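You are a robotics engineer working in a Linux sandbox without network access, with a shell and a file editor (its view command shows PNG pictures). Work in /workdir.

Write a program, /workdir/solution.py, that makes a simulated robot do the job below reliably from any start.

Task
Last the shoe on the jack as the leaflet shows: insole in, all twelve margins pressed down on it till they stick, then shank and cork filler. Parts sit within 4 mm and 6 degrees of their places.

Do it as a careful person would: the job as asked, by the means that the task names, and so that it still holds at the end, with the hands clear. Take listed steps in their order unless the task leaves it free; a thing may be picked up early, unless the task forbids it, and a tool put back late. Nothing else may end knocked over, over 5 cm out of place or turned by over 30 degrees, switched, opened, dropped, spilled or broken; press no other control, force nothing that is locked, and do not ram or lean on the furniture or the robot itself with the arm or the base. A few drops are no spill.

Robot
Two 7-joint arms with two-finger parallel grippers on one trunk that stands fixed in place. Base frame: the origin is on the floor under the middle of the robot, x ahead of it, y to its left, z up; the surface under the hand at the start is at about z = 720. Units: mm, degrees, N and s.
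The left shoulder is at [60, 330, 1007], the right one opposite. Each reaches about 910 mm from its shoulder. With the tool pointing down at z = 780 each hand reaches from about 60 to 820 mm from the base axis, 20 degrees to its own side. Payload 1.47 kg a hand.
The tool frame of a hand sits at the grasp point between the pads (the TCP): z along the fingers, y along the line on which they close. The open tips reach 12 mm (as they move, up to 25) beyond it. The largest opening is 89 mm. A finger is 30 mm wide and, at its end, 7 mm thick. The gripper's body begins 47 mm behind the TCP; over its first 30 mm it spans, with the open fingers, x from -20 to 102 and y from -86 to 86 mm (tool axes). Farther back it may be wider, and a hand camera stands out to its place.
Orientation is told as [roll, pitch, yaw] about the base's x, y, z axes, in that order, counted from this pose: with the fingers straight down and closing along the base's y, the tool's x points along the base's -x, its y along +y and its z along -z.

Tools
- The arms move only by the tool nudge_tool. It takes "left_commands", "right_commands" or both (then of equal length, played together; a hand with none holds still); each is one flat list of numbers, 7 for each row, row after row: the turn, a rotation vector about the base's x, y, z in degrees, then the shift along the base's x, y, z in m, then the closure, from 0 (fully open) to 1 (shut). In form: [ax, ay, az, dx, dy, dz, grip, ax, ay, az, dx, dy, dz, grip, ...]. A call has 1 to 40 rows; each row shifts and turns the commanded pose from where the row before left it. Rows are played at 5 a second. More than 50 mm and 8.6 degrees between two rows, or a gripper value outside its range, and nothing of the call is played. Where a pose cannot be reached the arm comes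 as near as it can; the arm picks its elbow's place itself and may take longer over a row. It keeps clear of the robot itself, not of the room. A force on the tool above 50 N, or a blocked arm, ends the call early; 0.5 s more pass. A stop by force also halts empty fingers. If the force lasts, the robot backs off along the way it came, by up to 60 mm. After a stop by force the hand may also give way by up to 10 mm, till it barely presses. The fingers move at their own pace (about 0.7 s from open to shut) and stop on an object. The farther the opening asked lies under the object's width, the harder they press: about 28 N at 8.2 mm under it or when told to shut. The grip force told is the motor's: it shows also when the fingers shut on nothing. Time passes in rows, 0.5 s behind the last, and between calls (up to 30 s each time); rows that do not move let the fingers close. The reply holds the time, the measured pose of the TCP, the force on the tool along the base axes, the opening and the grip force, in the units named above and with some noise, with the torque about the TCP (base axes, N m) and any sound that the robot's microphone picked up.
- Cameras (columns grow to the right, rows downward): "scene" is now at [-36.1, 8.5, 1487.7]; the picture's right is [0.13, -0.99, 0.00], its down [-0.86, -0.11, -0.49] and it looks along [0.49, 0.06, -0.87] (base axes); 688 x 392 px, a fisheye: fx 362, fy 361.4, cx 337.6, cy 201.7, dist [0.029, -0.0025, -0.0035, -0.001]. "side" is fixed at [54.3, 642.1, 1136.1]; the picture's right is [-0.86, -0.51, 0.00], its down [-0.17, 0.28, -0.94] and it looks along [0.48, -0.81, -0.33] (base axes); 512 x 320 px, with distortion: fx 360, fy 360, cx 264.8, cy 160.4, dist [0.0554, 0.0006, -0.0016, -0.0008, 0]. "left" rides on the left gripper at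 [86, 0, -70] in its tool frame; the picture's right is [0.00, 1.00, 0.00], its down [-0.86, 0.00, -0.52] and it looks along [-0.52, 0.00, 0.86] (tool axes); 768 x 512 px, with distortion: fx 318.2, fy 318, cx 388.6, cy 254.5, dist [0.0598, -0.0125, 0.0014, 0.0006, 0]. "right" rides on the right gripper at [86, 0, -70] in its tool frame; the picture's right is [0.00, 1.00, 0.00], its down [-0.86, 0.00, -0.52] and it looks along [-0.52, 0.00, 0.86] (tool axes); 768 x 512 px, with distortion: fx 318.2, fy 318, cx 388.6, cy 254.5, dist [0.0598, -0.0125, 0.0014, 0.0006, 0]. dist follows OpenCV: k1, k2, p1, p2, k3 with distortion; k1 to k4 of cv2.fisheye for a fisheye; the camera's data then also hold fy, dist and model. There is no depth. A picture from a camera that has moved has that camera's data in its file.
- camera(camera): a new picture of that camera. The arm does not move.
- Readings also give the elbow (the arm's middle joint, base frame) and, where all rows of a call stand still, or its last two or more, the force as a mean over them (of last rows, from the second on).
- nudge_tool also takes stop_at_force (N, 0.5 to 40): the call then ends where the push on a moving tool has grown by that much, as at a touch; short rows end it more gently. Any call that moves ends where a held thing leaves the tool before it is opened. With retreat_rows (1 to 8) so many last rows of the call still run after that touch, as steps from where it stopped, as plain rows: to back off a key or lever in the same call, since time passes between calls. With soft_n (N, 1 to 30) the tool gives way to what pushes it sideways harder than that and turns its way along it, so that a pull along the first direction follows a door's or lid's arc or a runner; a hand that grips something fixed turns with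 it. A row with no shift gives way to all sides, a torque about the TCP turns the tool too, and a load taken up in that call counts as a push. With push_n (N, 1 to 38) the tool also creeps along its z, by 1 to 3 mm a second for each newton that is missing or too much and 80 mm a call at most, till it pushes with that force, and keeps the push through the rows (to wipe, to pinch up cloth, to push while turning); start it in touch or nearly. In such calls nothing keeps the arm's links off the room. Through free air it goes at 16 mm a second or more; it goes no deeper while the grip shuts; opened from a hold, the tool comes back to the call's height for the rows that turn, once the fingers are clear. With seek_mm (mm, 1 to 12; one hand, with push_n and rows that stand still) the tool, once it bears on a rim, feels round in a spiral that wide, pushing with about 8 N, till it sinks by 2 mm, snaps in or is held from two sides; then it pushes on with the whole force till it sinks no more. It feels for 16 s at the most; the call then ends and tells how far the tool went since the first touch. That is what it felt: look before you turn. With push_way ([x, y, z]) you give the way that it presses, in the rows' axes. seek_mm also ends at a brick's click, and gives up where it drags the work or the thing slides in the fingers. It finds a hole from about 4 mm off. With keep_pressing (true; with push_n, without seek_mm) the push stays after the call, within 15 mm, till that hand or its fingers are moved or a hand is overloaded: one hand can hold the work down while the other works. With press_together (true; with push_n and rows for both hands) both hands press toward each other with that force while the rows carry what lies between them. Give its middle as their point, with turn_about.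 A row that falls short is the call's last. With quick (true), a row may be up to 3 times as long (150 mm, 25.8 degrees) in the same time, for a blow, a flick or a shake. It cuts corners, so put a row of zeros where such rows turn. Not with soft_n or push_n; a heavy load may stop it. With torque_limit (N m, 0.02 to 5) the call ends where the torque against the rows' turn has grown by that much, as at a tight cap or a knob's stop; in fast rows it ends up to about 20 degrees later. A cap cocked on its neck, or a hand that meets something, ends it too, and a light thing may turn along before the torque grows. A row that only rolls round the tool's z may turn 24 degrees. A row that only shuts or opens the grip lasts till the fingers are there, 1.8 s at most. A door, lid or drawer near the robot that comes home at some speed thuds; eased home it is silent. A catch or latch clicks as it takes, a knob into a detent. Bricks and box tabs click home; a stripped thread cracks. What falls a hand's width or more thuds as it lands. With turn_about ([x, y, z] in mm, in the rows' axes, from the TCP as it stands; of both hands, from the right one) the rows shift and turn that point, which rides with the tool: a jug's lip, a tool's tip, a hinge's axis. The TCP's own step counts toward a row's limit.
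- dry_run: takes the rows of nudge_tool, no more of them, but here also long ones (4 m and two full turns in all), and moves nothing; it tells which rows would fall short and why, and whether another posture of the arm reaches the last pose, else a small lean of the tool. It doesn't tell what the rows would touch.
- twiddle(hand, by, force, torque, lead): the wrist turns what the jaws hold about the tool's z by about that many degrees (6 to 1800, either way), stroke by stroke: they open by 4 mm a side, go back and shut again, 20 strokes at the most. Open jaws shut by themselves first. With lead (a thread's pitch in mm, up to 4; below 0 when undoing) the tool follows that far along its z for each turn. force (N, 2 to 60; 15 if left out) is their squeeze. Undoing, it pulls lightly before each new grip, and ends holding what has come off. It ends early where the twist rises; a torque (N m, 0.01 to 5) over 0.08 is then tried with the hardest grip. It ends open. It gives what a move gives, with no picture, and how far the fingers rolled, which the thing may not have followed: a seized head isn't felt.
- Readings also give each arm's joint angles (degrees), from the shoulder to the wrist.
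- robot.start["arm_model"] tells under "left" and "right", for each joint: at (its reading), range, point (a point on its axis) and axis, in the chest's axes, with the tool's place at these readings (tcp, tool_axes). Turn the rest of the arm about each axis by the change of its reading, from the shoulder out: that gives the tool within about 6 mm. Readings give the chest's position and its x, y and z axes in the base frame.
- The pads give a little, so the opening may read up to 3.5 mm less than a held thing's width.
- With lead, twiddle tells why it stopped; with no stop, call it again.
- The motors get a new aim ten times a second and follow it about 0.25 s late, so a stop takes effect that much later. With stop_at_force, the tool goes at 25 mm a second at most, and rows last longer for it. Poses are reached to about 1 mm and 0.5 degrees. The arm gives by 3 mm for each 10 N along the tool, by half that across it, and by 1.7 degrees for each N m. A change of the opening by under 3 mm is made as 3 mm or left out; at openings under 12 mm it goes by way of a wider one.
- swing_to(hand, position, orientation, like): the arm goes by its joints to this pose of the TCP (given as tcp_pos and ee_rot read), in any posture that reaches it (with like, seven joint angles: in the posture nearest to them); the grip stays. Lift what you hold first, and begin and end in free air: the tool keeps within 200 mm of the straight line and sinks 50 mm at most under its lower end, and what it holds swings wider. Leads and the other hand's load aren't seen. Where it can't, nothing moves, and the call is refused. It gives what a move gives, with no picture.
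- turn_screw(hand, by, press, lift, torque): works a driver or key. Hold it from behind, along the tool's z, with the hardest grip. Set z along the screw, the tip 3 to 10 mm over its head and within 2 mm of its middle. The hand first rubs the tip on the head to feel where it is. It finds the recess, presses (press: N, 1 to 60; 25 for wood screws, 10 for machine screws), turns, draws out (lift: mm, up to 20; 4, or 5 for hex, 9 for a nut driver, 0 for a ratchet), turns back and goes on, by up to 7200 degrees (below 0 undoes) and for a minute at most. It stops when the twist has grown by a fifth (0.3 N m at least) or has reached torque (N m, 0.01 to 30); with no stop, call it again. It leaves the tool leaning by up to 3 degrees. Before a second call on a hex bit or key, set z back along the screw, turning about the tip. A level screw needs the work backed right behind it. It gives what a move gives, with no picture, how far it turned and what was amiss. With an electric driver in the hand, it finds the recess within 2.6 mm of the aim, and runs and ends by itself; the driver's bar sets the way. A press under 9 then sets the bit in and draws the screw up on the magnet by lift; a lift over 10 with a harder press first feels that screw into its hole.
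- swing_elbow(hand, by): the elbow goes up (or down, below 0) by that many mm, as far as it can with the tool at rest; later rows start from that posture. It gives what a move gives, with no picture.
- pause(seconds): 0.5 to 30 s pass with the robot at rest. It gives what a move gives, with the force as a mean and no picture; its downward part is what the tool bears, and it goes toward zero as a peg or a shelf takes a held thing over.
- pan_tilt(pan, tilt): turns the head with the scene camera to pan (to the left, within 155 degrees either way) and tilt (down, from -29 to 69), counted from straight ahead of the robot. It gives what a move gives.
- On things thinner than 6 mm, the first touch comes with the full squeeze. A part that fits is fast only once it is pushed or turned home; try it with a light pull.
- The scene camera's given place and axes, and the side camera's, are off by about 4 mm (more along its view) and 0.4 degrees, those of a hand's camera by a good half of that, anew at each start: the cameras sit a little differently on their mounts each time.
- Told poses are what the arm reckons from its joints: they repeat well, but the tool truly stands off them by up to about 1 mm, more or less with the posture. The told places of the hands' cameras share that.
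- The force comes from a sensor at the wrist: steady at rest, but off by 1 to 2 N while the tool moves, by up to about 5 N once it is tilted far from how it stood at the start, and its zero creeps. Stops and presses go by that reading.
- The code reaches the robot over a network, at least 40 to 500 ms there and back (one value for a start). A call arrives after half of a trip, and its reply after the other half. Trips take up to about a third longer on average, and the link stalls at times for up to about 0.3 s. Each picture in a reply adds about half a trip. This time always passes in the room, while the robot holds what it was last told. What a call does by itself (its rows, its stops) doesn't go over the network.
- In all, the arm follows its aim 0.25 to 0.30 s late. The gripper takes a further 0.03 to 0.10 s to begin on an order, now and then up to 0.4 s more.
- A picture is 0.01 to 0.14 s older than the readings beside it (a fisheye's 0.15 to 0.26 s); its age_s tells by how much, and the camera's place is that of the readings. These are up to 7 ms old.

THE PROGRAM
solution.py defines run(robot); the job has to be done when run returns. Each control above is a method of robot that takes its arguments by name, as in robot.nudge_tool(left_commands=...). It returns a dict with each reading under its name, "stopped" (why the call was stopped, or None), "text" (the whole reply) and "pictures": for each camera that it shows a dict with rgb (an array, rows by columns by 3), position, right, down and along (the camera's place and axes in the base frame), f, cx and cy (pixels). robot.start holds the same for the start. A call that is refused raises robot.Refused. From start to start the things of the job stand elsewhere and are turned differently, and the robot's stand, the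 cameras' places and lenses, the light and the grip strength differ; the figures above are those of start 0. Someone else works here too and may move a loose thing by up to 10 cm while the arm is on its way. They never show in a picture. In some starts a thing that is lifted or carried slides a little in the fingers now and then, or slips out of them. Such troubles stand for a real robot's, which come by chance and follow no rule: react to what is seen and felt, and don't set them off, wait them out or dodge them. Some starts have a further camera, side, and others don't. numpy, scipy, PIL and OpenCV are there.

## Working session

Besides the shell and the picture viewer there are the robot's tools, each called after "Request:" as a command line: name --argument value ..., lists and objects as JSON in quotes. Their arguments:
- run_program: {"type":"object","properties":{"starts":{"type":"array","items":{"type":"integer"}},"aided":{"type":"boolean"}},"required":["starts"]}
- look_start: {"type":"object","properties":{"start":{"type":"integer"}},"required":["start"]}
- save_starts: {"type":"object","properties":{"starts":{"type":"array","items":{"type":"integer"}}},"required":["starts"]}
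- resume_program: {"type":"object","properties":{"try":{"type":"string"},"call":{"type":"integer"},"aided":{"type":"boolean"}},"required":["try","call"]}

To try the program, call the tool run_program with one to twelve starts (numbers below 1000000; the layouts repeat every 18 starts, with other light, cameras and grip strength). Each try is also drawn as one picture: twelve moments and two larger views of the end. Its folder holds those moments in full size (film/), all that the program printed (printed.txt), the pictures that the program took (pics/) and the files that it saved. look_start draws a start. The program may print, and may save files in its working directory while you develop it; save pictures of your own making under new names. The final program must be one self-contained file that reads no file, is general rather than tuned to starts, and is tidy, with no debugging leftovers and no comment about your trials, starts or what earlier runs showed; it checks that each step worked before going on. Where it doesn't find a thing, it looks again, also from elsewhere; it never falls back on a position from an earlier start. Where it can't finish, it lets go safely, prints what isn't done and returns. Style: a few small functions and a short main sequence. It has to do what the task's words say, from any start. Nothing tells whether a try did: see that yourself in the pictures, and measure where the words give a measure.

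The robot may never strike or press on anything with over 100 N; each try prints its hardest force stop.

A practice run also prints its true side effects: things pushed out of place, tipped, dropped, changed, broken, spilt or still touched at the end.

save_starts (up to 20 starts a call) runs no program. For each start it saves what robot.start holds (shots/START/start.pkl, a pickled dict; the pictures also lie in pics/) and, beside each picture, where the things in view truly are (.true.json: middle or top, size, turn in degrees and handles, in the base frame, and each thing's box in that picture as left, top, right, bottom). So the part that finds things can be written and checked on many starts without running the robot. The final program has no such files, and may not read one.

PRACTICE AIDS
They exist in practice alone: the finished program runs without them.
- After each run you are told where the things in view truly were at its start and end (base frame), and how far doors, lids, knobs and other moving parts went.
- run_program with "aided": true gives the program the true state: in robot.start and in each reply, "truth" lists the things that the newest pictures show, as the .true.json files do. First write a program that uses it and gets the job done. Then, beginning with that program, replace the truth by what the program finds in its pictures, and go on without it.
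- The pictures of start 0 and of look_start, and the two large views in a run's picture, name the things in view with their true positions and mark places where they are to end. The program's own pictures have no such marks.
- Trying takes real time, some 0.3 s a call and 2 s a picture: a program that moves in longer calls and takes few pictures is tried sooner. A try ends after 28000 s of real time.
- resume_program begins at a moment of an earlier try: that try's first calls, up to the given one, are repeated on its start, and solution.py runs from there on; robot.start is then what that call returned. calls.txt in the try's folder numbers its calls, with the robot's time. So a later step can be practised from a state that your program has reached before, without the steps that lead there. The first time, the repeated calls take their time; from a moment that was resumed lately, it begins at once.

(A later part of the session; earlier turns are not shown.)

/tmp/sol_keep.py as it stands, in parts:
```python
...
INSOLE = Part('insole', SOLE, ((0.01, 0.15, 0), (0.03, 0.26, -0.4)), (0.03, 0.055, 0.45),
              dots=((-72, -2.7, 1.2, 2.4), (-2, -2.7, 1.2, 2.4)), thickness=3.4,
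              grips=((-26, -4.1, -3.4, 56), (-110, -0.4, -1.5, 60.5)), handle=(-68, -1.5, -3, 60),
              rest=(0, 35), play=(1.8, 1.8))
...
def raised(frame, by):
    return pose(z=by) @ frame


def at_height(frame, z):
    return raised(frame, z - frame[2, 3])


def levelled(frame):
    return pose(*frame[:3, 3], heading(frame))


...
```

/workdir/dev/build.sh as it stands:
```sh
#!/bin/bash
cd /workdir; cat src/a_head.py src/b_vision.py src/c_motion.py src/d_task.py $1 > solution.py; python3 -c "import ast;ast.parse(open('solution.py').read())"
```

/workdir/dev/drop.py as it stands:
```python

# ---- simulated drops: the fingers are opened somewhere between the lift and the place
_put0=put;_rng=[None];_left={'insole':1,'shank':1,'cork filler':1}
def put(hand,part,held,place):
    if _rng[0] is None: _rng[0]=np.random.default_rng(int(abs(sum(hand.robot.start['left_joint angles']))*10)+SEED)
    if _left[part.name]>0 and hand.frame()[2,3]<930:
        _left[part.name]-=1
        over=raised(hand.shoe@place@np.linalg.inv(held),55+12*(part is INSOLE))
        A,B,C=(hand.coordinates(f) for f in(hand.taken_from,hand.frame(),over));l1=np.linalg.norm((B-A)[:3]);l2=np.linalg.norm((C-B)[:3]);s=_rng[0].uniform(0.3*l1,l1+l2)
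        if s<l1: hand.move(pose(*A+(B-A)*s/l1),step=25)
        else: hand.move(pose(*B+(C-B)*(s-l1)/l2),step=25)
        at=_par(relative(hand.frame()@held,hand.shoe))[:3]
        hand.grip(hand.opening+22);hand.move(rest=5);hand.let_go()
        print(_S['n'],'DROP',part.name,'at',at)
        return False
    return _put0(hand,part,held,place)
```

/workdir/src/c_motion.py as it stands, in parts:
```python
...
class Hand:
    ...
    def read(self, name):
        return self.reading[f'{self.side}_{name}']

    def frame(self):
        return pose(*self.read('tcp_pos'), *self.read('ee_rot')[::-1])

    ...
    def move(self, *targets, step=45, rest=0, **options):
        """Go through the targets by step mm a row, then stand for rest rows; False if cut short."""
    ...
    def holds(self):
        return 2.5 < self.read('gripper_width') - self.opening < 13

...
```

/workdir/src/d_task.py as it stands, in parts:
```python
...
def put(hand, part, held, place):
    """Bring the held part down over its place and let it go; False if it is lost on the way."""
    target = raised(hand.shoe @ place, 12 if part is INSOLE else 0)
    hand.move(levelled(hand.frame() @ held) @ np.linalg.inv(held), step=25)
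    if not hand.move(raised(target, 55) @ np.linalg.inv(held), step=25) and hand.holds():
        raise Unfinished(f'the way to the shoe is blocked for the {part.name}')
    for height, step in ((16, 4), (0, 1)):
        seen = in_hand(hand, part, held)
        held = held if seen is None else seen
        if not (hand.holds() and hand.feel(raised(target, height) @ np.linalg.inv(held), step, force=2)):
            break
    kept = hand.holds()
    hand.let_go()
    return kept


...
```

Request:
run_program --starts '[20005,20010,20011,20002,20007,20015]'

```text
start 20005: the program ran to its end; ended at 445 s after 244 calls; force stops 0; side effects: none; picture: runs/039_start20005/film.png
truly, at the start (base frame, mm): riveted insole board middle [731.0, 107.0, 754.0], turned -30.0 degrees; wooden shank middle [475.0, -101.0, 752.0], turned -16.0 degrees; cork filler middle [616.0, -143.0, 752.0], turned -16.0 degrees; jack shoe outer waist margin middle [585.0, -41.0, 847.0], turned to 102.0 degrees (shut 0.0, open 102.0); jack shoe outer ball margin middle [629.0, -98.0, 848.0], turned to 102.0 degrees (shut 0.0, open 102.0); jack shoe outer quarter margin middle [543.0, 7.0, 846.0], turned to 102.0 degrees (shut 0.0, open 102.0); jack shoe outer heel corner margin middle [515.0, 43.0, 847.0], turned to 102.0 degrees (shut 0.0, open 102.0); jack shoe outer toe margin middle [684.0, -130.0, 847.0], turned to 102.0 degrees (shut 0.0, open 102.0); filler rest middle [552.0, -124.0, 735.0], turned -16.0 degrees; jack shoe heel back margin middle [524.0, 77.0, 847.0], turned to 102.0 degrees (shut 0.0, open 102.0); jack shoe inner waist margin middle [637.0, 10.0, 848.0], turned to 102.0 degrees (shut 0.0, open 102.0); jack shoe inner quarter margin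 middle [593.0, 57.0, 847.0], turned to 102.0 degrees (shut 0.0, open 102.0); jack shoe toe tip margin middle [732.0, -128.0, 846.0], turned to 102.0 degrees (shut 0.0, open 102.0); jack shoe inner heel corner margin middle [558.0, 86.0, 847.0], turned to 102.0 degrees (shut 0.0, open 102.0); jack shoe inner ball margin middle [696.0, -29.0, 849.0], turned to 102.0 degrees (shut 0.0, open 102.0); jack shoe inner toe margin middle [735.0, -79.0, 847.0], turned to 102.0 degrees (shut 0.0, open 102.0)
truly, at the end (base frame, mm): riveted insole board middle [627.0, -26.0, 838.0], turned -45.0 degrees; wooden shank middle [599.0, -1.0, 839.0], turned -45.0 degrees; cork filler middle [679.0, -79.0, 839.0], turned -45.0 degrees; jack shoe heel back margin middle [534.0, 67.0, 839.0], turned to 0.5 degrees (shut 0.0, open 102.0); jack shoe inner heel corner margin middle [554.0, 72.0, 839.0], turned to 0.5 degrees (shut 0.0, open 102.0); jack shoe outer heel corner margin middle [528.0, 46.0, 839.0], turned to 0.5 degrees (shut 0.0, open 102.0); filler rest middle [532.0, -132.0, 735.0], turned -16.0 degrees
truly, parts that move: jack shoe outer waist margin turns from 0 (shut) to 102 (open) degrees: 102 at the start, -0 to 102 on the way, 0.5 at the end; jack shoe outer ball margin turns from 0 (shut) to 102 (open) degrees: 102 at the start, -0 to 102 on the way, 0.5 at the end; jack shoe outer quarter margin turns from 0 (shut) to 102 (open) degrees: 102 at the start, -0 to 102 on the way, 0.5 at the end; jack shoe outer heel corner margin turns from 0 (shut) to 102 (open) degrees: 102 at the start, -0 to 103.9 on the way, 0.5 at the end; jack shoe outer toe margin turns from 0 (shut) to 102 (open) degrees: 102 at the start, -0 to 102 on the way, 0.5 at the end; jack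 shoe heel back margin turns from 0 (shut) to 102 (open) degrees: 102 at the start, -0 to 102 on the way, 0.5 at the end; jack shoe inner waist margin turns from 0 (shut) to 102 (open) degrees: 102 at the start, -0 to 102 on the way, 0.5 at the end; jack shoe inner quarter margin turns from 0 (shut) to 102 (open) degrees: 102 at the start, -0 to 102 on the way, 0.6 at the end
[]

start 20010: the program ran to its end; ended at 397 s after 231 calls; force stops 0; side effects: none; picture: runs/039_start20010/film.png
truly, at the start (base frame, mm): riveted insole board middle [586.0, 17.0, 754.0], turned -38.0 degrees; wooden shank middle [361.0, -118.0, 752.0], turned -22.0 degrees; cork filler middle [497.0, -174.0, 752.0], turned -22.0 degrees; jack shoe heel back margin middle [453.0, 6.0, 847.0], turned to 102.0 degrees (shut 0.0, open 102.0); jack shoe inner heel corner margin middle [488.0, 15.0, 847.0], turned to 102.0 degrees (shut 0.0, open 102.0); jack shoe outer heel corner margin middle [445.0, -28.0, 847.0], turned to 102.0 degrees (shut 0.0, open 102.0); jack shoe outer ball margin middle [559.0, -168.0, 848.0], turned to 102.0 degrees (shut 0.0, open 102.0); jack shoe inner quarter margin middle [522.0, -14.0, 847.0], turned to 102.0 degrees (shut 0.0, open 102.0); jack shoe outer quarter margin middle [472.0, -63.0, 846.0], turned to 102.0 degrees (shut 0.0, open 102.0); jack shoe outer toe margin middle [613.0, -201.0, 847.0], turned to 102.0 degrees (shut 0.0, open 102.0); jack shoe outer waist margin middle [515.0, -111.0, 847.0], turned to 102.0 degrees (shut 0.0, open 102.0); jack shoe toe tip margin middle [662.0, -198.0, 846.0], turned to 102.0 degrees (shut 0.0, open 102.0); jack shoe inner waist margin middle [566.0, -61.0, 848.0], turned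 to 102.0 degrees (shut 0.0, open 102.0); jack shoe inner toe margin middle [664.0, -149.0, 847.0], turned to 102.0 degrees (shut 0.0, open 102.0); jack shoe inner ball margin middle [625.0, -99.0, 849.0], turned to 102.0 degrees (shut 0.0, open 102.0); filler rest middle [435.0, -149.0, 735.0], turned -22.0 degrees
truly, at the end (base frame, mm): riveted insole board middle [557.0, -97.0, 838.0], turned -45.0 degrees; wooden shank middle [528.0, -72.0, 839.0], turned -45.0 degrees; cork filler middle [607.0, -149.0, 839.0], turned -44.0 degrees; jack shoe outer ball margin middle [569.0, -158.0, 839.0], turned to 0.5 degrees (shut 0.0, open 102.0); jack shoe outer waist margin middle [525.0, -103.0, 839.0], turned to 0.5 degrees (shut 0.0, open 102.0); filler rest middle [429.0, -155.0, 735.0], turned -21.0 degrees; jack shoe outer toe margin middle [617.0, -189.0, 839.0], turned to 0.5 degrees (shut 0.0, open 102.0); jack shoe outer quarter margin middle [481.0, -55.0, 839.0], turned to 0.5 degrees (shut 0.0, open 102.0); jack shoe outer heel corner margin middle [458.0, -24.0, 839.0], turned to 0.5 degrees (shut 0.0, open 102.0); jack shoe inner waist margin middle [557.0, -72.0, 839.0], turned to 0.5 degrees (shut 0.0, open 102.0); jack shoe toe tip margin middle [653.0, -189.0, 839.0], turned to 0.6 degrees (shut 0.0, open 102.0); jack shoe heel back margin middle [463.0, -4.0, 839.0], turned to 0.5 degrees (shut 0.0, open 102.0); jack shoe inner ball margin middle [617.0, -112.0, 839.0], turned to 0.5 degrees (shut 0.0, open 102.0); jack shoe inner quarter margin middle [512.0, -22.0, 839.0], turned to 0.5 degrees (shut 0.0, open 102.0); jack shoe inner toe margin middle [652.0, -155.0, 839.0], turned to 0.5 degrees (shut 0.0, open 102.0); jack shoe inner heel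 corner margin middle [483.0, 2.0, 839.0], turned to 0.5 degrees (shut 0.0, open 102.0)
truly, parts that move: jack shoe heel back margin turns from 0 (shut) to 102 (open) degrees: 102 at the start, -0 to 102 on the way, 0.5 at the end; jack shoe inner heel corner margin turns from 0 (shut) to 102 (open) degrees: 102 at the start, -0 to 102 on the way, 0.5 at the end; jack shoe outer heel corner margin turns from 0 (shut) to 102 (open) degrees: 102 at the start, -0 to 104.5 on the way, 0.5 at the end; jack shoe outer ball margin turns from 0 (shut) to 102 (open) degrees: 102 at the start, -0 to 102 on the way, 0.5 at the end; jack shoe inner quarter margin turns from 0 (shut) to 102 (open) degrees: 102 at the start, -0 to 102 on the way, 0.5 at the end; jack shoe outer quarter margin turns from 0 (shut) to 102 (open) degrees: 102 at the start, -0 to 102 on the way, 0.5 at the end; jack shoe outer toe margin turns from 0 (shut) to 102 (open) degrees: 102 at the start, -0 to 102 on the way, 0.5 at the end; jack shoe outer waist margin turns from 0 (shut) to 102 (open) degrees: 102 at the start, -0 to 102 on the way, 0.5 at the end
[]

start 20011: the program ran to its end; ended at 399 s after 215 calls; force stops 0; side effects: none; picture: runs/039_start20011/film.png
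truly, at the start (base frame, mm): riveted insole board middle [372.0, 64.0, 754.0], turned -3.0 degrees; wooden shank middle [262.0, -201.0, 752.0], turned -6.0 degrees; cork filler middle [408.0, -217.0, 752.0], turned -6.0 degrees; jack shoe inner waist margin middle [393.0, 8.0, 848.0], turned to 102.0 degrees (shut 0.0, open 102.0); jack shoe inner quarter margin middle [329.0, 9.0, 847.0], turned to 102.0 degrees (shut 0.0, open 102.0); jack shoe inner ball margin middle [462.0, 22.0, 849.0], turned to 102.0 degrees (shut 0.0, open 102.0); jack shoe inner heel corner margin middle [284.0, 6.0, 847.0], turned to 102.0 degrees (shut 0.0, open 102.0); jack shoe outer waist margin middle [393.0, -65.0, 847.0], turned to 102.0 degrees (shut 0.0, open 102.0); jack shoe outer quarter margin middle [328.0, -61.0, 846.0], turned to 102.0 degrees (shut 0.0, open 102.0); jack shoe inner toe margin middle [525.0, 14.0, 847.0], turned to 102.0 degrees (shut 0.0, open 102.0); jack shoe heel back margin middle [266.0, -25.0, 847.0], turned to 102.0 degrees (shut 0.0, open 102.0); jack shoe outer heel corner margin middle [284.0, -55.0, 847.0], turned to 102.0 degrees (shut 0.0, open 102.0); jack shoe outer ball margin middle [464.0, -74.0, 848.0], turned to 102.0 degrees (shut 0.0, open 102.0); jack shoe outer toe margin middle [525.0, -58.0, 847.0], turned to 102.0 degrees (shut 0.0, open 102.0); jack shoe toe tip margin middle [558.0, -22.0, 846.0], turned to 102.0 degrees (shut 0.0, open 102.0); insole rest middle [372.0, 64.0, 735.0], turned -3.0 degrees
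truly, at the end (base frame, mm): riveted insole board middle [411.0, -25.0, 838.0], turned 0.0 degrees; wooden shank middle [374.0, -27.0, 839.0], turned 0.0 degrees; cork filler middle [484.0, -26.0, 839.0], turned 0.0 degrees; filler rest middle [342.0, -209.0, 735.0], turned -6.0 degrees; jack shoe outer quarter margin middle [329.0, -48.0, 839.0], turned to 0.5 degrees (shut 0.0, open 102.0); jack shoe outer waist margin middle [394.0, -52.0, 839.0], turned to 0.5 degrees (shut 0.0, open 102.0); jack shoe outer heel corner margin middle [291.0, -43.0, 839.0], turned to 0.5 degrees (shut 0.0, open 102.0); jack shoe outer ball margin middle [464.0, -59.0, 839.0], turned to 0.5 degrees (shut 0.0, open 102.0); jack shoe heel back margin middle [280.0, -25.0, 839.0], turned to 0.5 degrees (shut 0.0, open 102.0); lasted black shoe middle [515.0, 590.0, 786.0], turned -90.0 degrees; jack shoe inner heel corner margin middle [291.0, -7.0, 839.0], turned to 0.5 degrees (shut 0.0, open 102.0); jack shoe inner quarter margin middle [328.0, -4.0, 839.0], turned to 0.5 degrees (shut 0.0, open 102.0); jack shoe inner waist margin middle [394.0, -7.0, 839.0], turned to 0.5 degrees (shut 0.0, open 102.0); jack shoe outer toe margin middle [520.0, -47.0, 839.0], turned to 0.5 degrees (shut 0.0, open 102.0); jack shoe inner ball margin middle [465.0, 7.0, 839.0], turned to 0.5 degrees (shut 0.0, open 102.0); soling cradle middle [515.0, 590.0, 754.0], turned -90.0 degrees
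truly, parts that move: jack shoe inner waist margin turns from 0 (shut) to 102 (open) degrees: 102 at the start, -0 to 102 on the way, 0.5 at the end; jack shoe inner quarter margin turns from 0 (shut) to 102 (open) degrees: 102 at the start, -0 to 102 on the way, 0.5 at the end; jack shoe inner ball margin turns from 0 (shut) to 102 (open) degrees: 102 at the start, -0 to 102 on the way, 0.5 at the end; jack shoe inner heel corner margin turns from 0 (shut) to 102 (open) degrees: 102 at the start, -0 to 102.7 on the way, 0.5 at the end; jack shoe outer waist margin turns from 0 (shut) to 102 (open) degrees: 102 at the start, -0 to 102 on the way, 0.5 at the end; jack shoe outer quarter margin turns from 0 (shut) to 102 (open) degrees: 102 at the start, -0 to 102 on the way, 0.5 at the end; jack shoe inner toe margin turns from 0 (shut) to 102 (open) degrees: 102 at the start, -0 to 102 on the way, 0.5 at the end; jack shoe heel back margin turns from 0 (shut) to 102 (open) degrees: 102 at the start, -0 to 102 on the way, 0.5 at the end
[]

start 20002: the program ran to its end; ended at 366 s after 239 calls; force stops 0; side effects: none; picture: runs/039_start20002/film.png
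truly, at the start (base frame, mm): riveted insole board middle [496.0, 140.0, 754.0], turned 27.0 degrees; wooden shank middle [529.0, -75.0, 752.0], turned -21.0 degrees; cork filler middle [666.0, -129.0, 752.0], turned -21.0 degrees; jack shoe inner heel corner margin middle [434.0, 56.0, 847.0], turned to 102.0 degrees (shut 0.0, open 102.0); jack shoe inner quarter margin middle [479.0, 60.0, 847.0], turned to 102.0 degrees (shut 0.0, open 102.0); jack shoe heel back margin middle [416.0, 25.0, 847.0], turned to 102.0 degrees (shut 0.0, open 102.0); jack shoe inner waist margin middle [543.0, 58.0, 848.0], turned to 102.0 degrees (shut 0.0, open 102.0); jack shoe outer heel corner margin middle [434.0, -5.0, 847.0], turned to 102.0 degrees (shut 0.0, open 102.0); jack shoe outer quarter margin middle [478.0, -11.0, 846.0], turned to 102.0 degrees (shut 0.0, open 102.0); jack shoe outer waist margin middle [543.0, -15.0, 847.0], turned to 102.0 degrees (shut 0.0, open 102.0); jack shoe inner ball margin middle [612.0, 72.0, 849.0], turned to 102.0 degrees (shut 0.0, open 102.0); jack shoe outer ball margin middle [614.0, -24.0, 848.0], turned to 102.0 degrees (shut 0.0, open 102.0); jack shoe inner toe margin middle [675.0, 64.0, 847.0], turned to 102.0 degrees (shut 0.0, open 102.0); insole rest middle [496.0, 141.0, 735.0], turned 27.0 degrees; jack shoe outer toe margin middle [675.0, -8.0, 847.0], turned to 102.0 degrees (shut 0.0, open 102.0); jack shoe toe tip margin middle [708.0, 28.0, 846.0], turned to 102.0 degrees (shut 0.0, open 102.0)
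truly, at the end (base frame, mm): riveted insole board middle [563.0, 25.0, 838.0], turned -1.0 degrees; wooden shank middle [526.0, 23.0, 839.0], turned 0.0 degrees; cork filler middle [635.0, 25.0, 839.0], turned 0.0 degrees; jack shoe inner heel corner margin middle [441.0, 43.0, 839.0], turned to 0.5 degrees (shut 0.0, open 102.0); jack shoe inner quarter margin middle [478.0, 46.0, 839.0], turned to 0.5 degrees (shut 0.0, open 102.0); jack shoe heel back margin middle [430.0, 25.0, 839.0], turned to 0.5 degrees (shut 0.0, open 102.0); jack shoe outer heel corner margin middle [441.0, 7.0, 839.0], turned to 0.5 degrees (shut 0.0, open 102.0); insole rest middle [496.0, 141.0, 735.0], turned 27.0 degrees; jack shoe inner waist margin middle [544.0, 43.0, 839.0], turned to 0.5 degrees (shut 0.0, open 102.0); jack shoe outer quarter margin middle [479.0, 2.0, 839.0], turned to 0.6 degrees (shut 0.0, open 102.0)
truly, parts that move: jack shoe inner heel corner margin turns from 0 (shut) to 102 (open) degrees: 102 at the start, -0 to 102 on the way, 0.5 at the end; jack shoe inner quarter margin turns from 0 (shut) to 102 (open) degrees: 102 at the start, -0 to 102 on the way, 0.5 at the end; jack shoe heel back margin turns from 0 (shut) to 102 (open) degrees: 102 at the start, -0 to 102 on the way, 0.5 at the end; jack shoe inner waist margin turns from 0 (shut) to 102 (open) degrees: 102 at the start, -0 to 115.6 on the way, 0.5 at the end; jack shoe outer heel corner margin turns from 0 (shut) to 102 (open) degrees: 102 at the start, -0 to 102 on the way, 0.5 at the end; jack shoe outer quarter margin turns from 0 (shut) to 102 (open) degrees: 102 at the start, -0 to 102 on the way, 0.6 at the end; jack shoe outer waist margin turns from 0 (shut) to 102 (open) degrees: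 102 at the start, -0 to 114.4 on the way, 0.5 at the end; jack shoe inner ball margin turns from 0 (shut) to 102 (open) degrees: 102 at the start, -0 to 102 on the way, 0.5 at the end
[]

start 20007: the program ran to its end; ended at 369 s after 234 calls; force stops 0; side effects: none; picture: runs/039_start20007/film.png
truly, at the start (base frame, mm): riveted insole board middle [591.0, 155.0, 754.0], turned -25.0 degrees; wooden shank middle [511.0, -79.0, 752.0], turned -33.0 degrees; cork filler middle [635.0, -160.0, 752.0], turned -33.0 degrees; jack shoe inner heel corner margin middle [434.0, 56.0, 847.0], turned to 102.0 degrees (shut 0.0, open 102.0); jack shoe inner quarter margin middle [479.0, 60.0, 847.0], turned to 102.0 degrees (shut 0.0, open 102.0); jack shoe heel back margin middle [416.0, 25.0, 847.0], turned to 102.0 degrees (shut 0.0, open 102.0); jack shoe inner waist margin middle [543.0, 58.0, 848.0], turned to 102.0 degrees (shut 0.0, open 102.0); jack shoe outer heel corner margin middle [434.0, -5.0, 847.0], turned to 102.0 degrees (shut 0.0, open 102.0); jack shoe outer quarter margin middle [478.0, -11.0, 846.0], turned to 102.0 degrees (shut 0.0, open 102.0); jack shoe outer waist margin middle [543.0, -15.0, 847.0], turned to 102.0 degrees (shut 0.0, open 102.0); jack shoe inner ball margin middle [612.0, 72.0, 849.0], turned to 102.0 degrees (shut 0.0, open 102.0); jack shoe outer ball margin middle [614.0, -24.0, 848.0], turned to 102.0 degrees (shut 0.0, open 102.0); jack shoe inner toe margin middle [675.0, 64.0, 847.0], turned to 102.0 degrees (shut 0.0, open 102.0); filler rest middle [579.0, -123.0, 735.0], turned -33.0 degrees; insole rest middle [591.0, 156.0, 735.0], turned -25.0 degrees; jack shoe outer toe margin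 middle [675.0, -8.0, 847.0], turned to 102.0 degrees (shut 0.0, open 102.0)
truly, at the end (base frame, mm): riveted insole board middle [563.0, 24.0, 838.0], turned 1.0 degrees; wooden shank middle [527.0, 22.0, 839.0], turned 1.0 degrees; cork filler middle [636.0, 24.0, 839.0], turned 1.0 degrees; jack shoe inner heel corner margin middle [441.0, 43.0, 839.0], turned to 0.5 degrees (shut 0.0, open 102.0); jack shoe inner quarter margin middle [478.0, 46.0, 839.0], turned to 0.5 degrees (shut 0.0, open 102.0); jack shoe heel back margin middle [430.0, 25.0, 839.0], turned to 0.5 degrees (shut 0.0, open 102.0); jack shoe outer heel corner margin middle [441.0, 7.0, 839.0], turned to 0.5 degrees (shut 0.0, open 102.0); jack shoe inner waist margin middle [544.0, 43.0, 839.0], turned to 0.5 degrees (shut 0.0, open 102.0); jack shoe outer quarter margin middle [479.0, 2.0, 839.0], turned to 0.5 degrees (shut 0.0, open 102.0)
truly, parts that move: jack shoe inner heel corner margin turns from 0 (shut) to 102 (open) degrees: 102 at the start, -0 to 102 on the way, 0.5 at the end; jack shoe inner quarter margin turns from 0 (shut) to 102 (open) degrees: 102 at the start, -0 to 102 on the way, 0.5 at the end; jack shoe heel back margin turns from 0 (shut) to 102 (open) degrees: 102 at the start, -0 to 102 on the way, 0.5 at the end; jack shoe inner waist margin turns from 0 (shut) to 102 (open) degrees: 102 at the start, -0 to 106.1 on the way, 0.5 at the end; jack shoe outer heel corner margin turns from 0 (shut) to 102 (open) degrees: 102 at the start, -0 to 102 on the way, 0.5 at the end; jack shoe outer quarter margin turns from 0 (shut) to 102 (open) degrees: 102 at the start, -0 to 102 on the way, 0.5 at the end; jack shoe outer waist margin turns from 0 (shut) to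 102 (open) degrees: 102 at the start, -0 to 107.6 on the way, 0.5 at the end; jack shoe inner ball margin turns from 0 (shut) to 102 (open) degrees: 102 at the start, -0 to 102 on the way, 0.5 at the end
[]

start 20015: the program ran to its end; ended at 393 s after 217 calls; force stops 0; side effects: none; picture: runs/039_start20015/film.png
truly, at the start (base frame, mm): riveted insole board middle [445.0, 53.0, 754.0], turned -6.0 degrees; wooden shank middle [330.0, -318.0, 752.0], turned 14.0 degrees; cork filler middle [473.0, -283.0, 752.0], turned 14.0 degrees; jack shoe inner ball margin middle [512.0, -78.0, 849.0], turned to 102.0 degrees (shut 0.0, open 102.0); jack shoe inner waist margin middle [443.0, -92.0, 848.0], turned to 102.0 degrees (shut 0.0, open 102.0); jack shoe inner quarter margin middle [379.0, -91.0, 847.0], turned to 102.0 degrees (shut 0.0, open 102.0); jack shoe inner toe margin middle [575.0, -86.0, 847.0], turned to 102.0 degrees (shut 0.0, open 102.0); jack shoe inner heel corner margin middle [334.0, -94.0, 847.0], turned to 102.0 degrees (shut 0.0, open 102.0); jack shoe outer waist margin middle [443.0, -165.0, 847.0], turned to 102.0 degrees (shut 0.0, open 102.0); jack shoe outer ball margin middle [514.0, -174.0, 848.0], turned to 102.0 degrees (shut 0.0, open 102.0); jack shoe outer quarter margin middle [379.0, -161.0, 846.0], turned to 102.0 degrees (shut 0.0, open 102.0); jack shoe toe tip margin middle [608.0, -122.0, 846.0], turned to 102.0 degrees (shut 0.0, open 102.0); jack shoe heel back margin middle [316.0, -125.0, 847.0], turned to 102.0 degrees (shut 0.0, open 102.0); jack shoe outer toe margin middle [575.0, -158.0, 847.0], turned to 102.0 degrees (shut 0.0, open 102.0); jack shoe outer heel corner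 margin middle [334.0, -155.0, 847.0], turned to 102.0 degrees (shut 0.0, open 102.0); insole rest middle [445.0, 54.0, 735.0], turned -6.0 degrees
truly, at the end (base frame, mm): riveted insole board middle [463.0, -126.0, 838.0], turned 0.0 degrees; wooden shank middle [427.0, -128.0, 839.0], turned 0.0 degrees; cork filler middle [534.0, -124.0, 839.0], turned 1.0 degrees; jack shoe outer heel corner margin middle [341.0, -143.0, 839.0], turned to 0.5 degrees (shut 0.0, open 102.0); jack shoe outer quarter margin middle [379.0, -148.0, 839.0], turned to 0.5 degrees (shut 0.0, open 102.0); jack shoe heel back margin middle [330.0, -125.0, 839.0], turned to 0.5 degrees (shut 0.0, open 102.0); jack shoe outer waist margin middle [444.0, -152.0, 839.0], turned to 0.5 degrees (shut 0.0, open 102.0); jack shoe inner heel corner margin middle [341.0, -107.0, 839.0], turned to 0.5 degrees (shut 0.0, open 102.0); jack shoe inner quarter margin middle [378.0, -104.0, 839.0], turned to 0.5 degrees (shut 0.0, open 102.0); filler rest middle [408.0, -299.0, 735.0], turned 14.0 degrees; jack shoe outer ball margin middle [514.0, -159.0, 839.0], turned to 0.5 degrees (shut 0.0, open 102.0); jack shoe inner waist margin middle [444.0, -107.0, 839.0], turned to 0.5 degrees (shut 0.0, open 102.0); lasted black shoe middle [565.0, 490.0, 786.0], turned -90.0 degrees; jack shoe outer toe margin middle [570.0, -147.0, 839.0], turned to 0.5 degrees (shut 0.0, open 102.0); jack shoe inner ball margin middle [515.0, -93.0, 839.0], turned to 0.5 degrees (shut 0.0, open 102.0); jack shoe inner toe margin middle [570.0, -98.0, 839.0], turned to 0.5 degrees (shut 0.0, open 102.0)
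truly, parts that move: jack shoe inner ball margin turns from 0 (shut) to 102 (open) degrees: 102 at the start, -0 to 102 on the way, 0.5 at the end; jack shoe inner waist margin turns from 0 (shut) to 102 (open) degrees: 102 at the start, -0 to 103.7 on the way, 0.5 at the end; jack shoe inner quarter margin turns from 0 (shut) to 102 (open) degrees: 102 at the start, -0 to 102 on the way, 0.5 at the end; jack shoe inner toe margin turns from 0 (shut) to 102 (open) degrees: 102 at the start, -0 to 102 on the way, 0.5 at the end; jack shoe inner heel corner margin turns from 0 (shut) to 102 (open) degrees: 102 at the start, -0 to 102 on the way, 0.5 at the end; jack shoe outer waist margin turns from 0 (shut) to 102 (open) degrees: 102 at the start, -0 to 107.1 on the way, 0.5 at the end; jack shoe outer ball margin turns from 0 (shut) to 102 (open) degrees: 102 at the start, -0 to 102 on the way, 0.5 at the end; jack shoe outer quarter margin turns from 0 (shut) to 102 (open) degrees: 102 at the start, -0 to 102 on the way, 0.5 at the end
[]
```

```bash
cd /workdir; cat dev/big.py; python3 dev/big.py 039; for s in runs/039*; do echo $s; grep -A14 "refit [isc]" $s/log.txt | grep -E "refit|took|put " | sed -e 's/  */ /g;s/\[ /[/g;s/ \]/]/g;s/refit //;s/ filler//' | cut -c1-60 | paste -sd'|' | cut -c1-1100; done | head -4
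```

```text
import re,glob,sys,numpy as np
for d in sorted(glob.glob(f'runs/{sys.argv[1]}_*')):
    L=open(d+'/log.txt').read().split('\n');out=[]
    for i,l in enumerate(L):
        if ' refit ' in l:
            m=re.search(r'\[(.*?)\]',l)
            if not m: out.append(l);continue
            v=np.array([float(x) for x in m.group(1).split()])
            if ' settle ' not in L[i+1] and ' rub ' not in L[i+1] and 'touch' not in L[i+1] and (np.hypot(*v[:2])>2.8 or abs(v[2])>2 or abs(v[3])>2 or abs(v[4])>3): out.append(re.sub(' +',' ',l))
        elif any(k in l for k in('heard','left the tool','passed its','None shares','False','Not done','handed','SHORT')) or ('standing' in l and '[]' not in l) or ('took' in l and 'None' in l): out.append(re.sub(' +',' ',l)[:130])
    print(d[5:],*out,sep='\n   ')
039_start20002
    233 SHORT ['row 2 (row 2: the arm is stretched; short by 5.0 mm and 0.0 degrees)']
    236 SHORT ['row 1 (row 1: the arm is stretched; short by 5.0 mm and 0.0 degrees)']
039_start20005
039_start20007
    219 SHORT ['row 2 (row 2: the arm is stretched; short by 7.0 mm and 1.0 degrees)']
    220 SHORT ['row 1 (row 1: the arm is stretched; short by 5.0 mm and 0.0 degrees)']
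    229 SHORT ['row 2 (row 2: the arm is stretched; short by 4.0 mm and 0.0 degrees)']
    230 SHORT ['row 1 (row 1: the arm is stretched; short by 3.0 mm and 0.0 degrees)']
039_start20010
   165 refit shank [-0.1 -0.9 -2.7 0.1 -0.3 0.4]
   210 refit cork filler [-4.3 -0. -0.1 -0.3 0.9 -1.4]
039_start20011
   45 refit insole [ -0.7 -0.4 -14.6 -0.1 8.4 -0.1]
039_start20015
   191 refit cork filler [ 3.2 -0. -1.6 -0.2 -0.5 3.1]
runs/039_start20002
52 insole [-0.6 -0.3 0.7 -0. 0.1 -0.1]|57 insole [0.4 -0.4 -0.2 -0.2 -0.1 0.2]|59 insole [0.1 -0.4 0.6 -0. -0. -0.1]|59 took insole w 55.7 [26. 5.3 -10.8 3.2 -0.2 0.2]|62 insole [-0.3 -0.2 -0.9 -0.1 0. 0.2]|64 insole [0.2 0.5 0.4 0.1 0.1 -0.]|67 put insole True place [562.3 24.9 837.4 0.1 -0. 0.]|70 insole [0. 0.2 -3.4 -0.5 -0.6 1.2]|175 shank [0.1 1.7 -1.6 -0.2 -0.6 2.1]|180 shank [1.1 0.6 -0.2 -0.3 0.3 1.6]|182 shank [-1.3 -0.1 1.3 -0.2 0.5 1.]|182 took shank w 16.0 [0.1 0.5 -12.2 -0.2 0.5 -2.2]|185 shank [0.5 -0.2 -1.3 0.1 -0.7 0.4]|187 shank [-0.3 0.2 0.7 -0. 0.2 -0.2]|190 put shank True place [525. 23. 841.4 -0.6 -0. 0.]|198 shank [0.1 0.5 0.2 0.2 0.2 -0.3]|211 cork [0.6 0.7 -0.1 -0.1 0.1 1.6]|216 cork [-0. 0.1 0.1 -0.4 -0.4 0.3]|218 cork [-0.5 -0.5 -0.5 0.1 -1.2 0.3]|218 took cork w 47.2 [5.8 -0.4 -12.2 -2.7 -1.2 0.7]|221 cork [-0.1 0.7 0.3 0. 0.1 -0.7]|223 cork [1.8 -0.7 -0.3 0.2 0.9 0.6]|226 put cork True place [634.8 24.7 841.4 -0.2 -0. 0.]|235 cork [-0.7 0.3 -0.5 0.2 -0.8 2.1]
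runs/039_start20005
48 insole [0.7 -0. -0.4 -0. -0.1 0.4]|53 insole [1.1 -0.7 -0.3 -0.1 -0.2 0.3]|55 insole [-0.1 0.7 -0.2 0.1 0.1 -0.1]|55 took insole w 60.4 [111.1 2.9 -11.3 1.5 0. 0.2]|58 insole [-1. -0.9 0.2 -0.1 0. -0.9]|60 insole [1.2 0.4 -0.5 0.2 0.2 1.5]|63 put insole True place [627.8 -27.3 837.4 -45. 0. 0.]|66 insole [-0.5 -0.7 -5.1 -0.1 -0.6 3.5]|168 shank [0.2 -0.4 -0.8 -0.2 -0.9 2.9]|173 shank [1.1 -0.2 -0.1 -0.4 -0.2 1.6]|175 shank [-0.1 0.3 -0.3 0.1 0. 0.4]|175 took shank w 16.0 [0.8 0. -13.9 -0. -0.3 -1.9]|178 shank [-1.5 -0.7 -0.3 0.1 0.3 -0.8]|180 shank [0.4 0.1 1.5 0.2 0.2 0.2]|183 put shank True place [598.7 -3.5 841.4 -45.3 -0. 0.]|191 shank [-0.2 0.9 -0.3 0.1 0. -0.2]|218 cork [0.9 0. -2. -0.7 -1. 2.8]|223 cork [0.6 -0. -0.4 -0.3 -0.2 -0.1]|225 cork [-0.1 0.1 1.2 -0. 0.1 -0.1]|225 took cork w 47.2 [7. -0.6 -11.1 -2.5 -0.1 0.4]|228 cork [-1.5 -0.6 -1.4 -0.1 -1.4 0.1]|230 cork [1.1 0.1 0.7 0.2 0.6 -0.1]|233 put cork True place [679.4 -79.9 841.4 -45.3 -0. 0.]|241 cork [-0.4 -0.6 -0.8 0.3 -1.2 1.8]
```

```bash
cd /workdir; tail -32 runs/039_start20007/log.txt | sed -e 's/  */ /g' | cut -c1-150; tail -12 runs/039_start20002/log.txt | sed -e 's/  */ /g' | cut -c1-150; sed -n '8,24p' runs/039_start20011/log.txt | sed -e 's/  */ /g' | cut -c1-150
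```

```text
197 refit cork filler [-1. 0.5 0.7 -0.2 -0.2 2.7]
202 fit cork filler [ 635.7 -160.4 770.5 -33.9 0.1 -0.6] share 0.70 
202 refit cork filler [ 1.6 0.6 -0.7 -0.9 0.1 -2.6]
204 fit cork filler [ 635. -159.5 912.5 -33.6 -1.6 0.2] share 0.83 
204 refit cork filler [-1.1 -0.1 0.5 0.3 -1.8 1. ]
204 took cork filler w 47.1 [ 7.2 -0.5 -12.4 -3.1 -1.8 0.4]
207 fit cork filler [634.5 23.1 894.3 -0.6 0.2 0.4] share 0.85 
207 refit cork filler [-0.7 -0.4 -1. -0.1 0.2 0.7]
209 fit cork filler [637.5 24.1 858.4 -0.1 1.4 -0.4] share 0.82 
209 refit cork filler [ 1.5 0.1 0.5 0.1 1.3 -0.4]
 210 t 328.1 right [629.1, 24.4, 863.7] [-0.9, 1.1, 3.2] F [-0.1, -0.3, 0.3] w 47.1 row 10 (right hand): touch 
212 put cork filler True place [635.6 24.5 841.4 -0.2 0. 0. ]
 215 t 339.2 right [636.0, 24.6, 865.4] [0.0, -0.2, 3.3] F [-0.2, -0.4, -0.1] w 0.0 row 13 (right hand): touch 
 216 t 341.8 right [636.3, 24.8, 865.4] [0.1, -0.2, 3.3] F [-1.7, -1.4, 3.7] w 0.0 
217 rub [635.6 24.5 866.4 3.3 0. 0. ] 4 None
 219 SHORT ['row 2 (row 2: the arm is stretched; short by 7.0 mm and 1.0 degrees)']
 219 t 345.0 right [667.2, 24.3, 927.1] [0.2, 0.0, 0.1] F [-0.2, -0.3, -0.3] w 88.9 
 220 SHORT ['row 1 (row 1: the arm is stretched; short by 5.0 mm and 0.0 degrees)']
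 220 t 346.6 right [667.6, 24.3, 924.9] [0.2, 0.1, 0.2] F [0.0, -0.4, -0.4] w 88.9 
221 fit cork filler [634.9 23.1 840.1 0.6 -0.9 1.2] share 0.97 
221 refit cork filler [-0.7 -1.4 -1.3 0.8 -0.9 1.2]
 224 t 355.0 right [634.9, 23.0, 865.1] [0.0, 0.1, 3.5] F [-0.5, -0.5, 0.0] w 0.0 row 11 (right hand): touch 
 225 t 357.9 right [634.8, 23.1, 865.1] [0.0, 0.0, 3.5] F [-1.3, -1.0, 3.3] w 0.0 
 226 t 359.3 right [635.7, 24.2, 865.4] [0.0, 0.0, 2.9] F [-1.1, -1.3, 2.4] w 0.0 
227 rub [634.9 23.1 865.1 3.3 0. 0. ] 2.5 [ 0.9 1.7 -0. -0.8 0. 0. ]
 229 SHORT ['row 2 (row 2: the arm is stretched; short by 4.0 mm and 0.0 degrees)']
 229 t 362.1 right [670.1, 23.2, 926.3] [0.3, -0.3, -0.4] F [-0.2, -0.6, 0.5] w 88.9 
 230 SHORT ['row 1 (row 1: the arm is stretched; short by 3.0 mm and 0.0 degrees)']
 230 t 363.0 right [668.5, 23.9, 924.1] [0.1, 0.0, -0.3] F [-0.3, -0.4, -0.3] w 88.9 
231 fit cork filler [635.8 23.9 840.1 0.7 -1.1 1.3] share 0.99 
231 refit cork filler [ 0.2 -0.5 -1.3 0.8 -1.1 1.3]
231 settle cork filler True
 224 t 342.3 right [629.1, 25.2, 863.6] [-0.1, 0.8, 2.7] F [-0.1, -0.2, 0.3] w 47.2 row 9 (right hand): touch 
226 put cork filler True place [634.8 24.7 841.4 -0.2 -0. 0. ]
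 229 t 352.9 right [634.2, 24.7, 865.1] [-0.2, 0.0, 2.7] F [-0.1, -0.2, 0.1] w 0.0 row 12 (right hand): touch 
 230 t 355.5 right [634.5, 24.9, 865.0] [-0.1, 0.0, 2.7] F [-1.8, -1.2, 4.0] w 0.0 
231 rub [634.8 24.7 866.4 2.7 0. 0. ] 4 None
 233 SHORT ['row 2 (row 2: the arm is stretched; short by 5.0 mm and 0.0 degrees)']
 233 t 358.8 right [667.8, 24.3, 924.6] [-0.1, -0.1, 0.1] F [0.5, 0.1, -1.0] w 88.8 
235 fit cork filler [634.1 25. 840.9 0. -0.8 2.1] share 0.98 
235 refit cork filler [-0.7 0.3 -0.5 0.2 -0.8 2.1]
235 settle cork filler True
 236 SHORT ['row 1 (row 1: the arm is stretched; short by 5.0 mm and 0.0 degrees)']
 236 t 361.2 right [669.4, 23.6, 921.1] [0.3, 0.1, -0.4] F [-0.1, -0.1, -0.1] w 88.8 
38 fit insole [372.3 63.1 753.7 -2.8 -0. -0.4] share 0.93 
38 refit insole [-0.6 -0.2 0.8 -0.1 0.4 -0.3]
43 fit insole [373.4 62.3 771.9 -2.8 -0.2 0.1] share 0.72 
43 refit insole [ 2.1 -1.3 0.1 0. -0.4 0.7]
45 fit insole [373.5 61. 901.5 -3.2 7.8 0.4] share 0.91 
45 refit insole [ -0.7 -0.4 -14.6 -0.1 8.4 -0.1]
45 took insole w 60.4 [111.1 1.4 -24.3 1.1 8.1 0.3]
48 fit insole [413.8 -25.8 904.8 -0.3 -0. 0.1] share 0.86 
48 refit insole [-0.3 1. 0. 0.1 0.1 0. ]
 49 t 76.7 left [301.0, -24.8, 877.7] [0.0, -8.3, -1.5] F [-0.1, 0.0, 1.2] w 60.4 row 10 (left hand): touch 
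51 put insole True place [413.9 -25.9 837.4 -0.4 -0. 0. ]
54 fit insole [412.6 -25.7 834.9 -0.4 -0.9 0.8] share 0.81 
54 refit insole [-1.3 0.2 -2.5 -0.1 -0.9 0.8]
54 settle insole True
54 STATE
77 standing [] {}
104 standing [] {}
```

```bash
cd /workdir && python3 - <<'E'
def edit(p,pairs):
    s=open(p).read()
    for a,b in pairs:
        assert s.count(a)==1,(a,s.count(a));s=s.replace(a,b)
    open(p,'w').write(s)
edit('src/d_task.py',[
('''    target = raised(hand.shoe @ place, 12 if part is INSOLE else 0)
    hand.move(levelled(hand.frame() @ held) @ np.linalg.inv(held), step=25)
    if not hand.move(raised(target, 55) @ np.linalg.inv(held), step=25) and hand.holds():
''','''    target = raised(hand.shoe @ place, 12 if part is INSOLE else 0)
    over = raised(target, 75 if part is INSOLE else 50)
    hand.move(at_height(levelled(hand.frame() @ held), over[2, 3]) @ np.linalg.inv(held), step=25)
    if not hand.move(over @ np.linalg.inv(held), step=25) and hand.holds():
''')])
E
sed -i 's/55+12\*(part is INSOLE)/50+37*(part is INSOLE)/' dev/drop.py; bash dev/build.sh dev/hook.py
```

```text
(no output)
```

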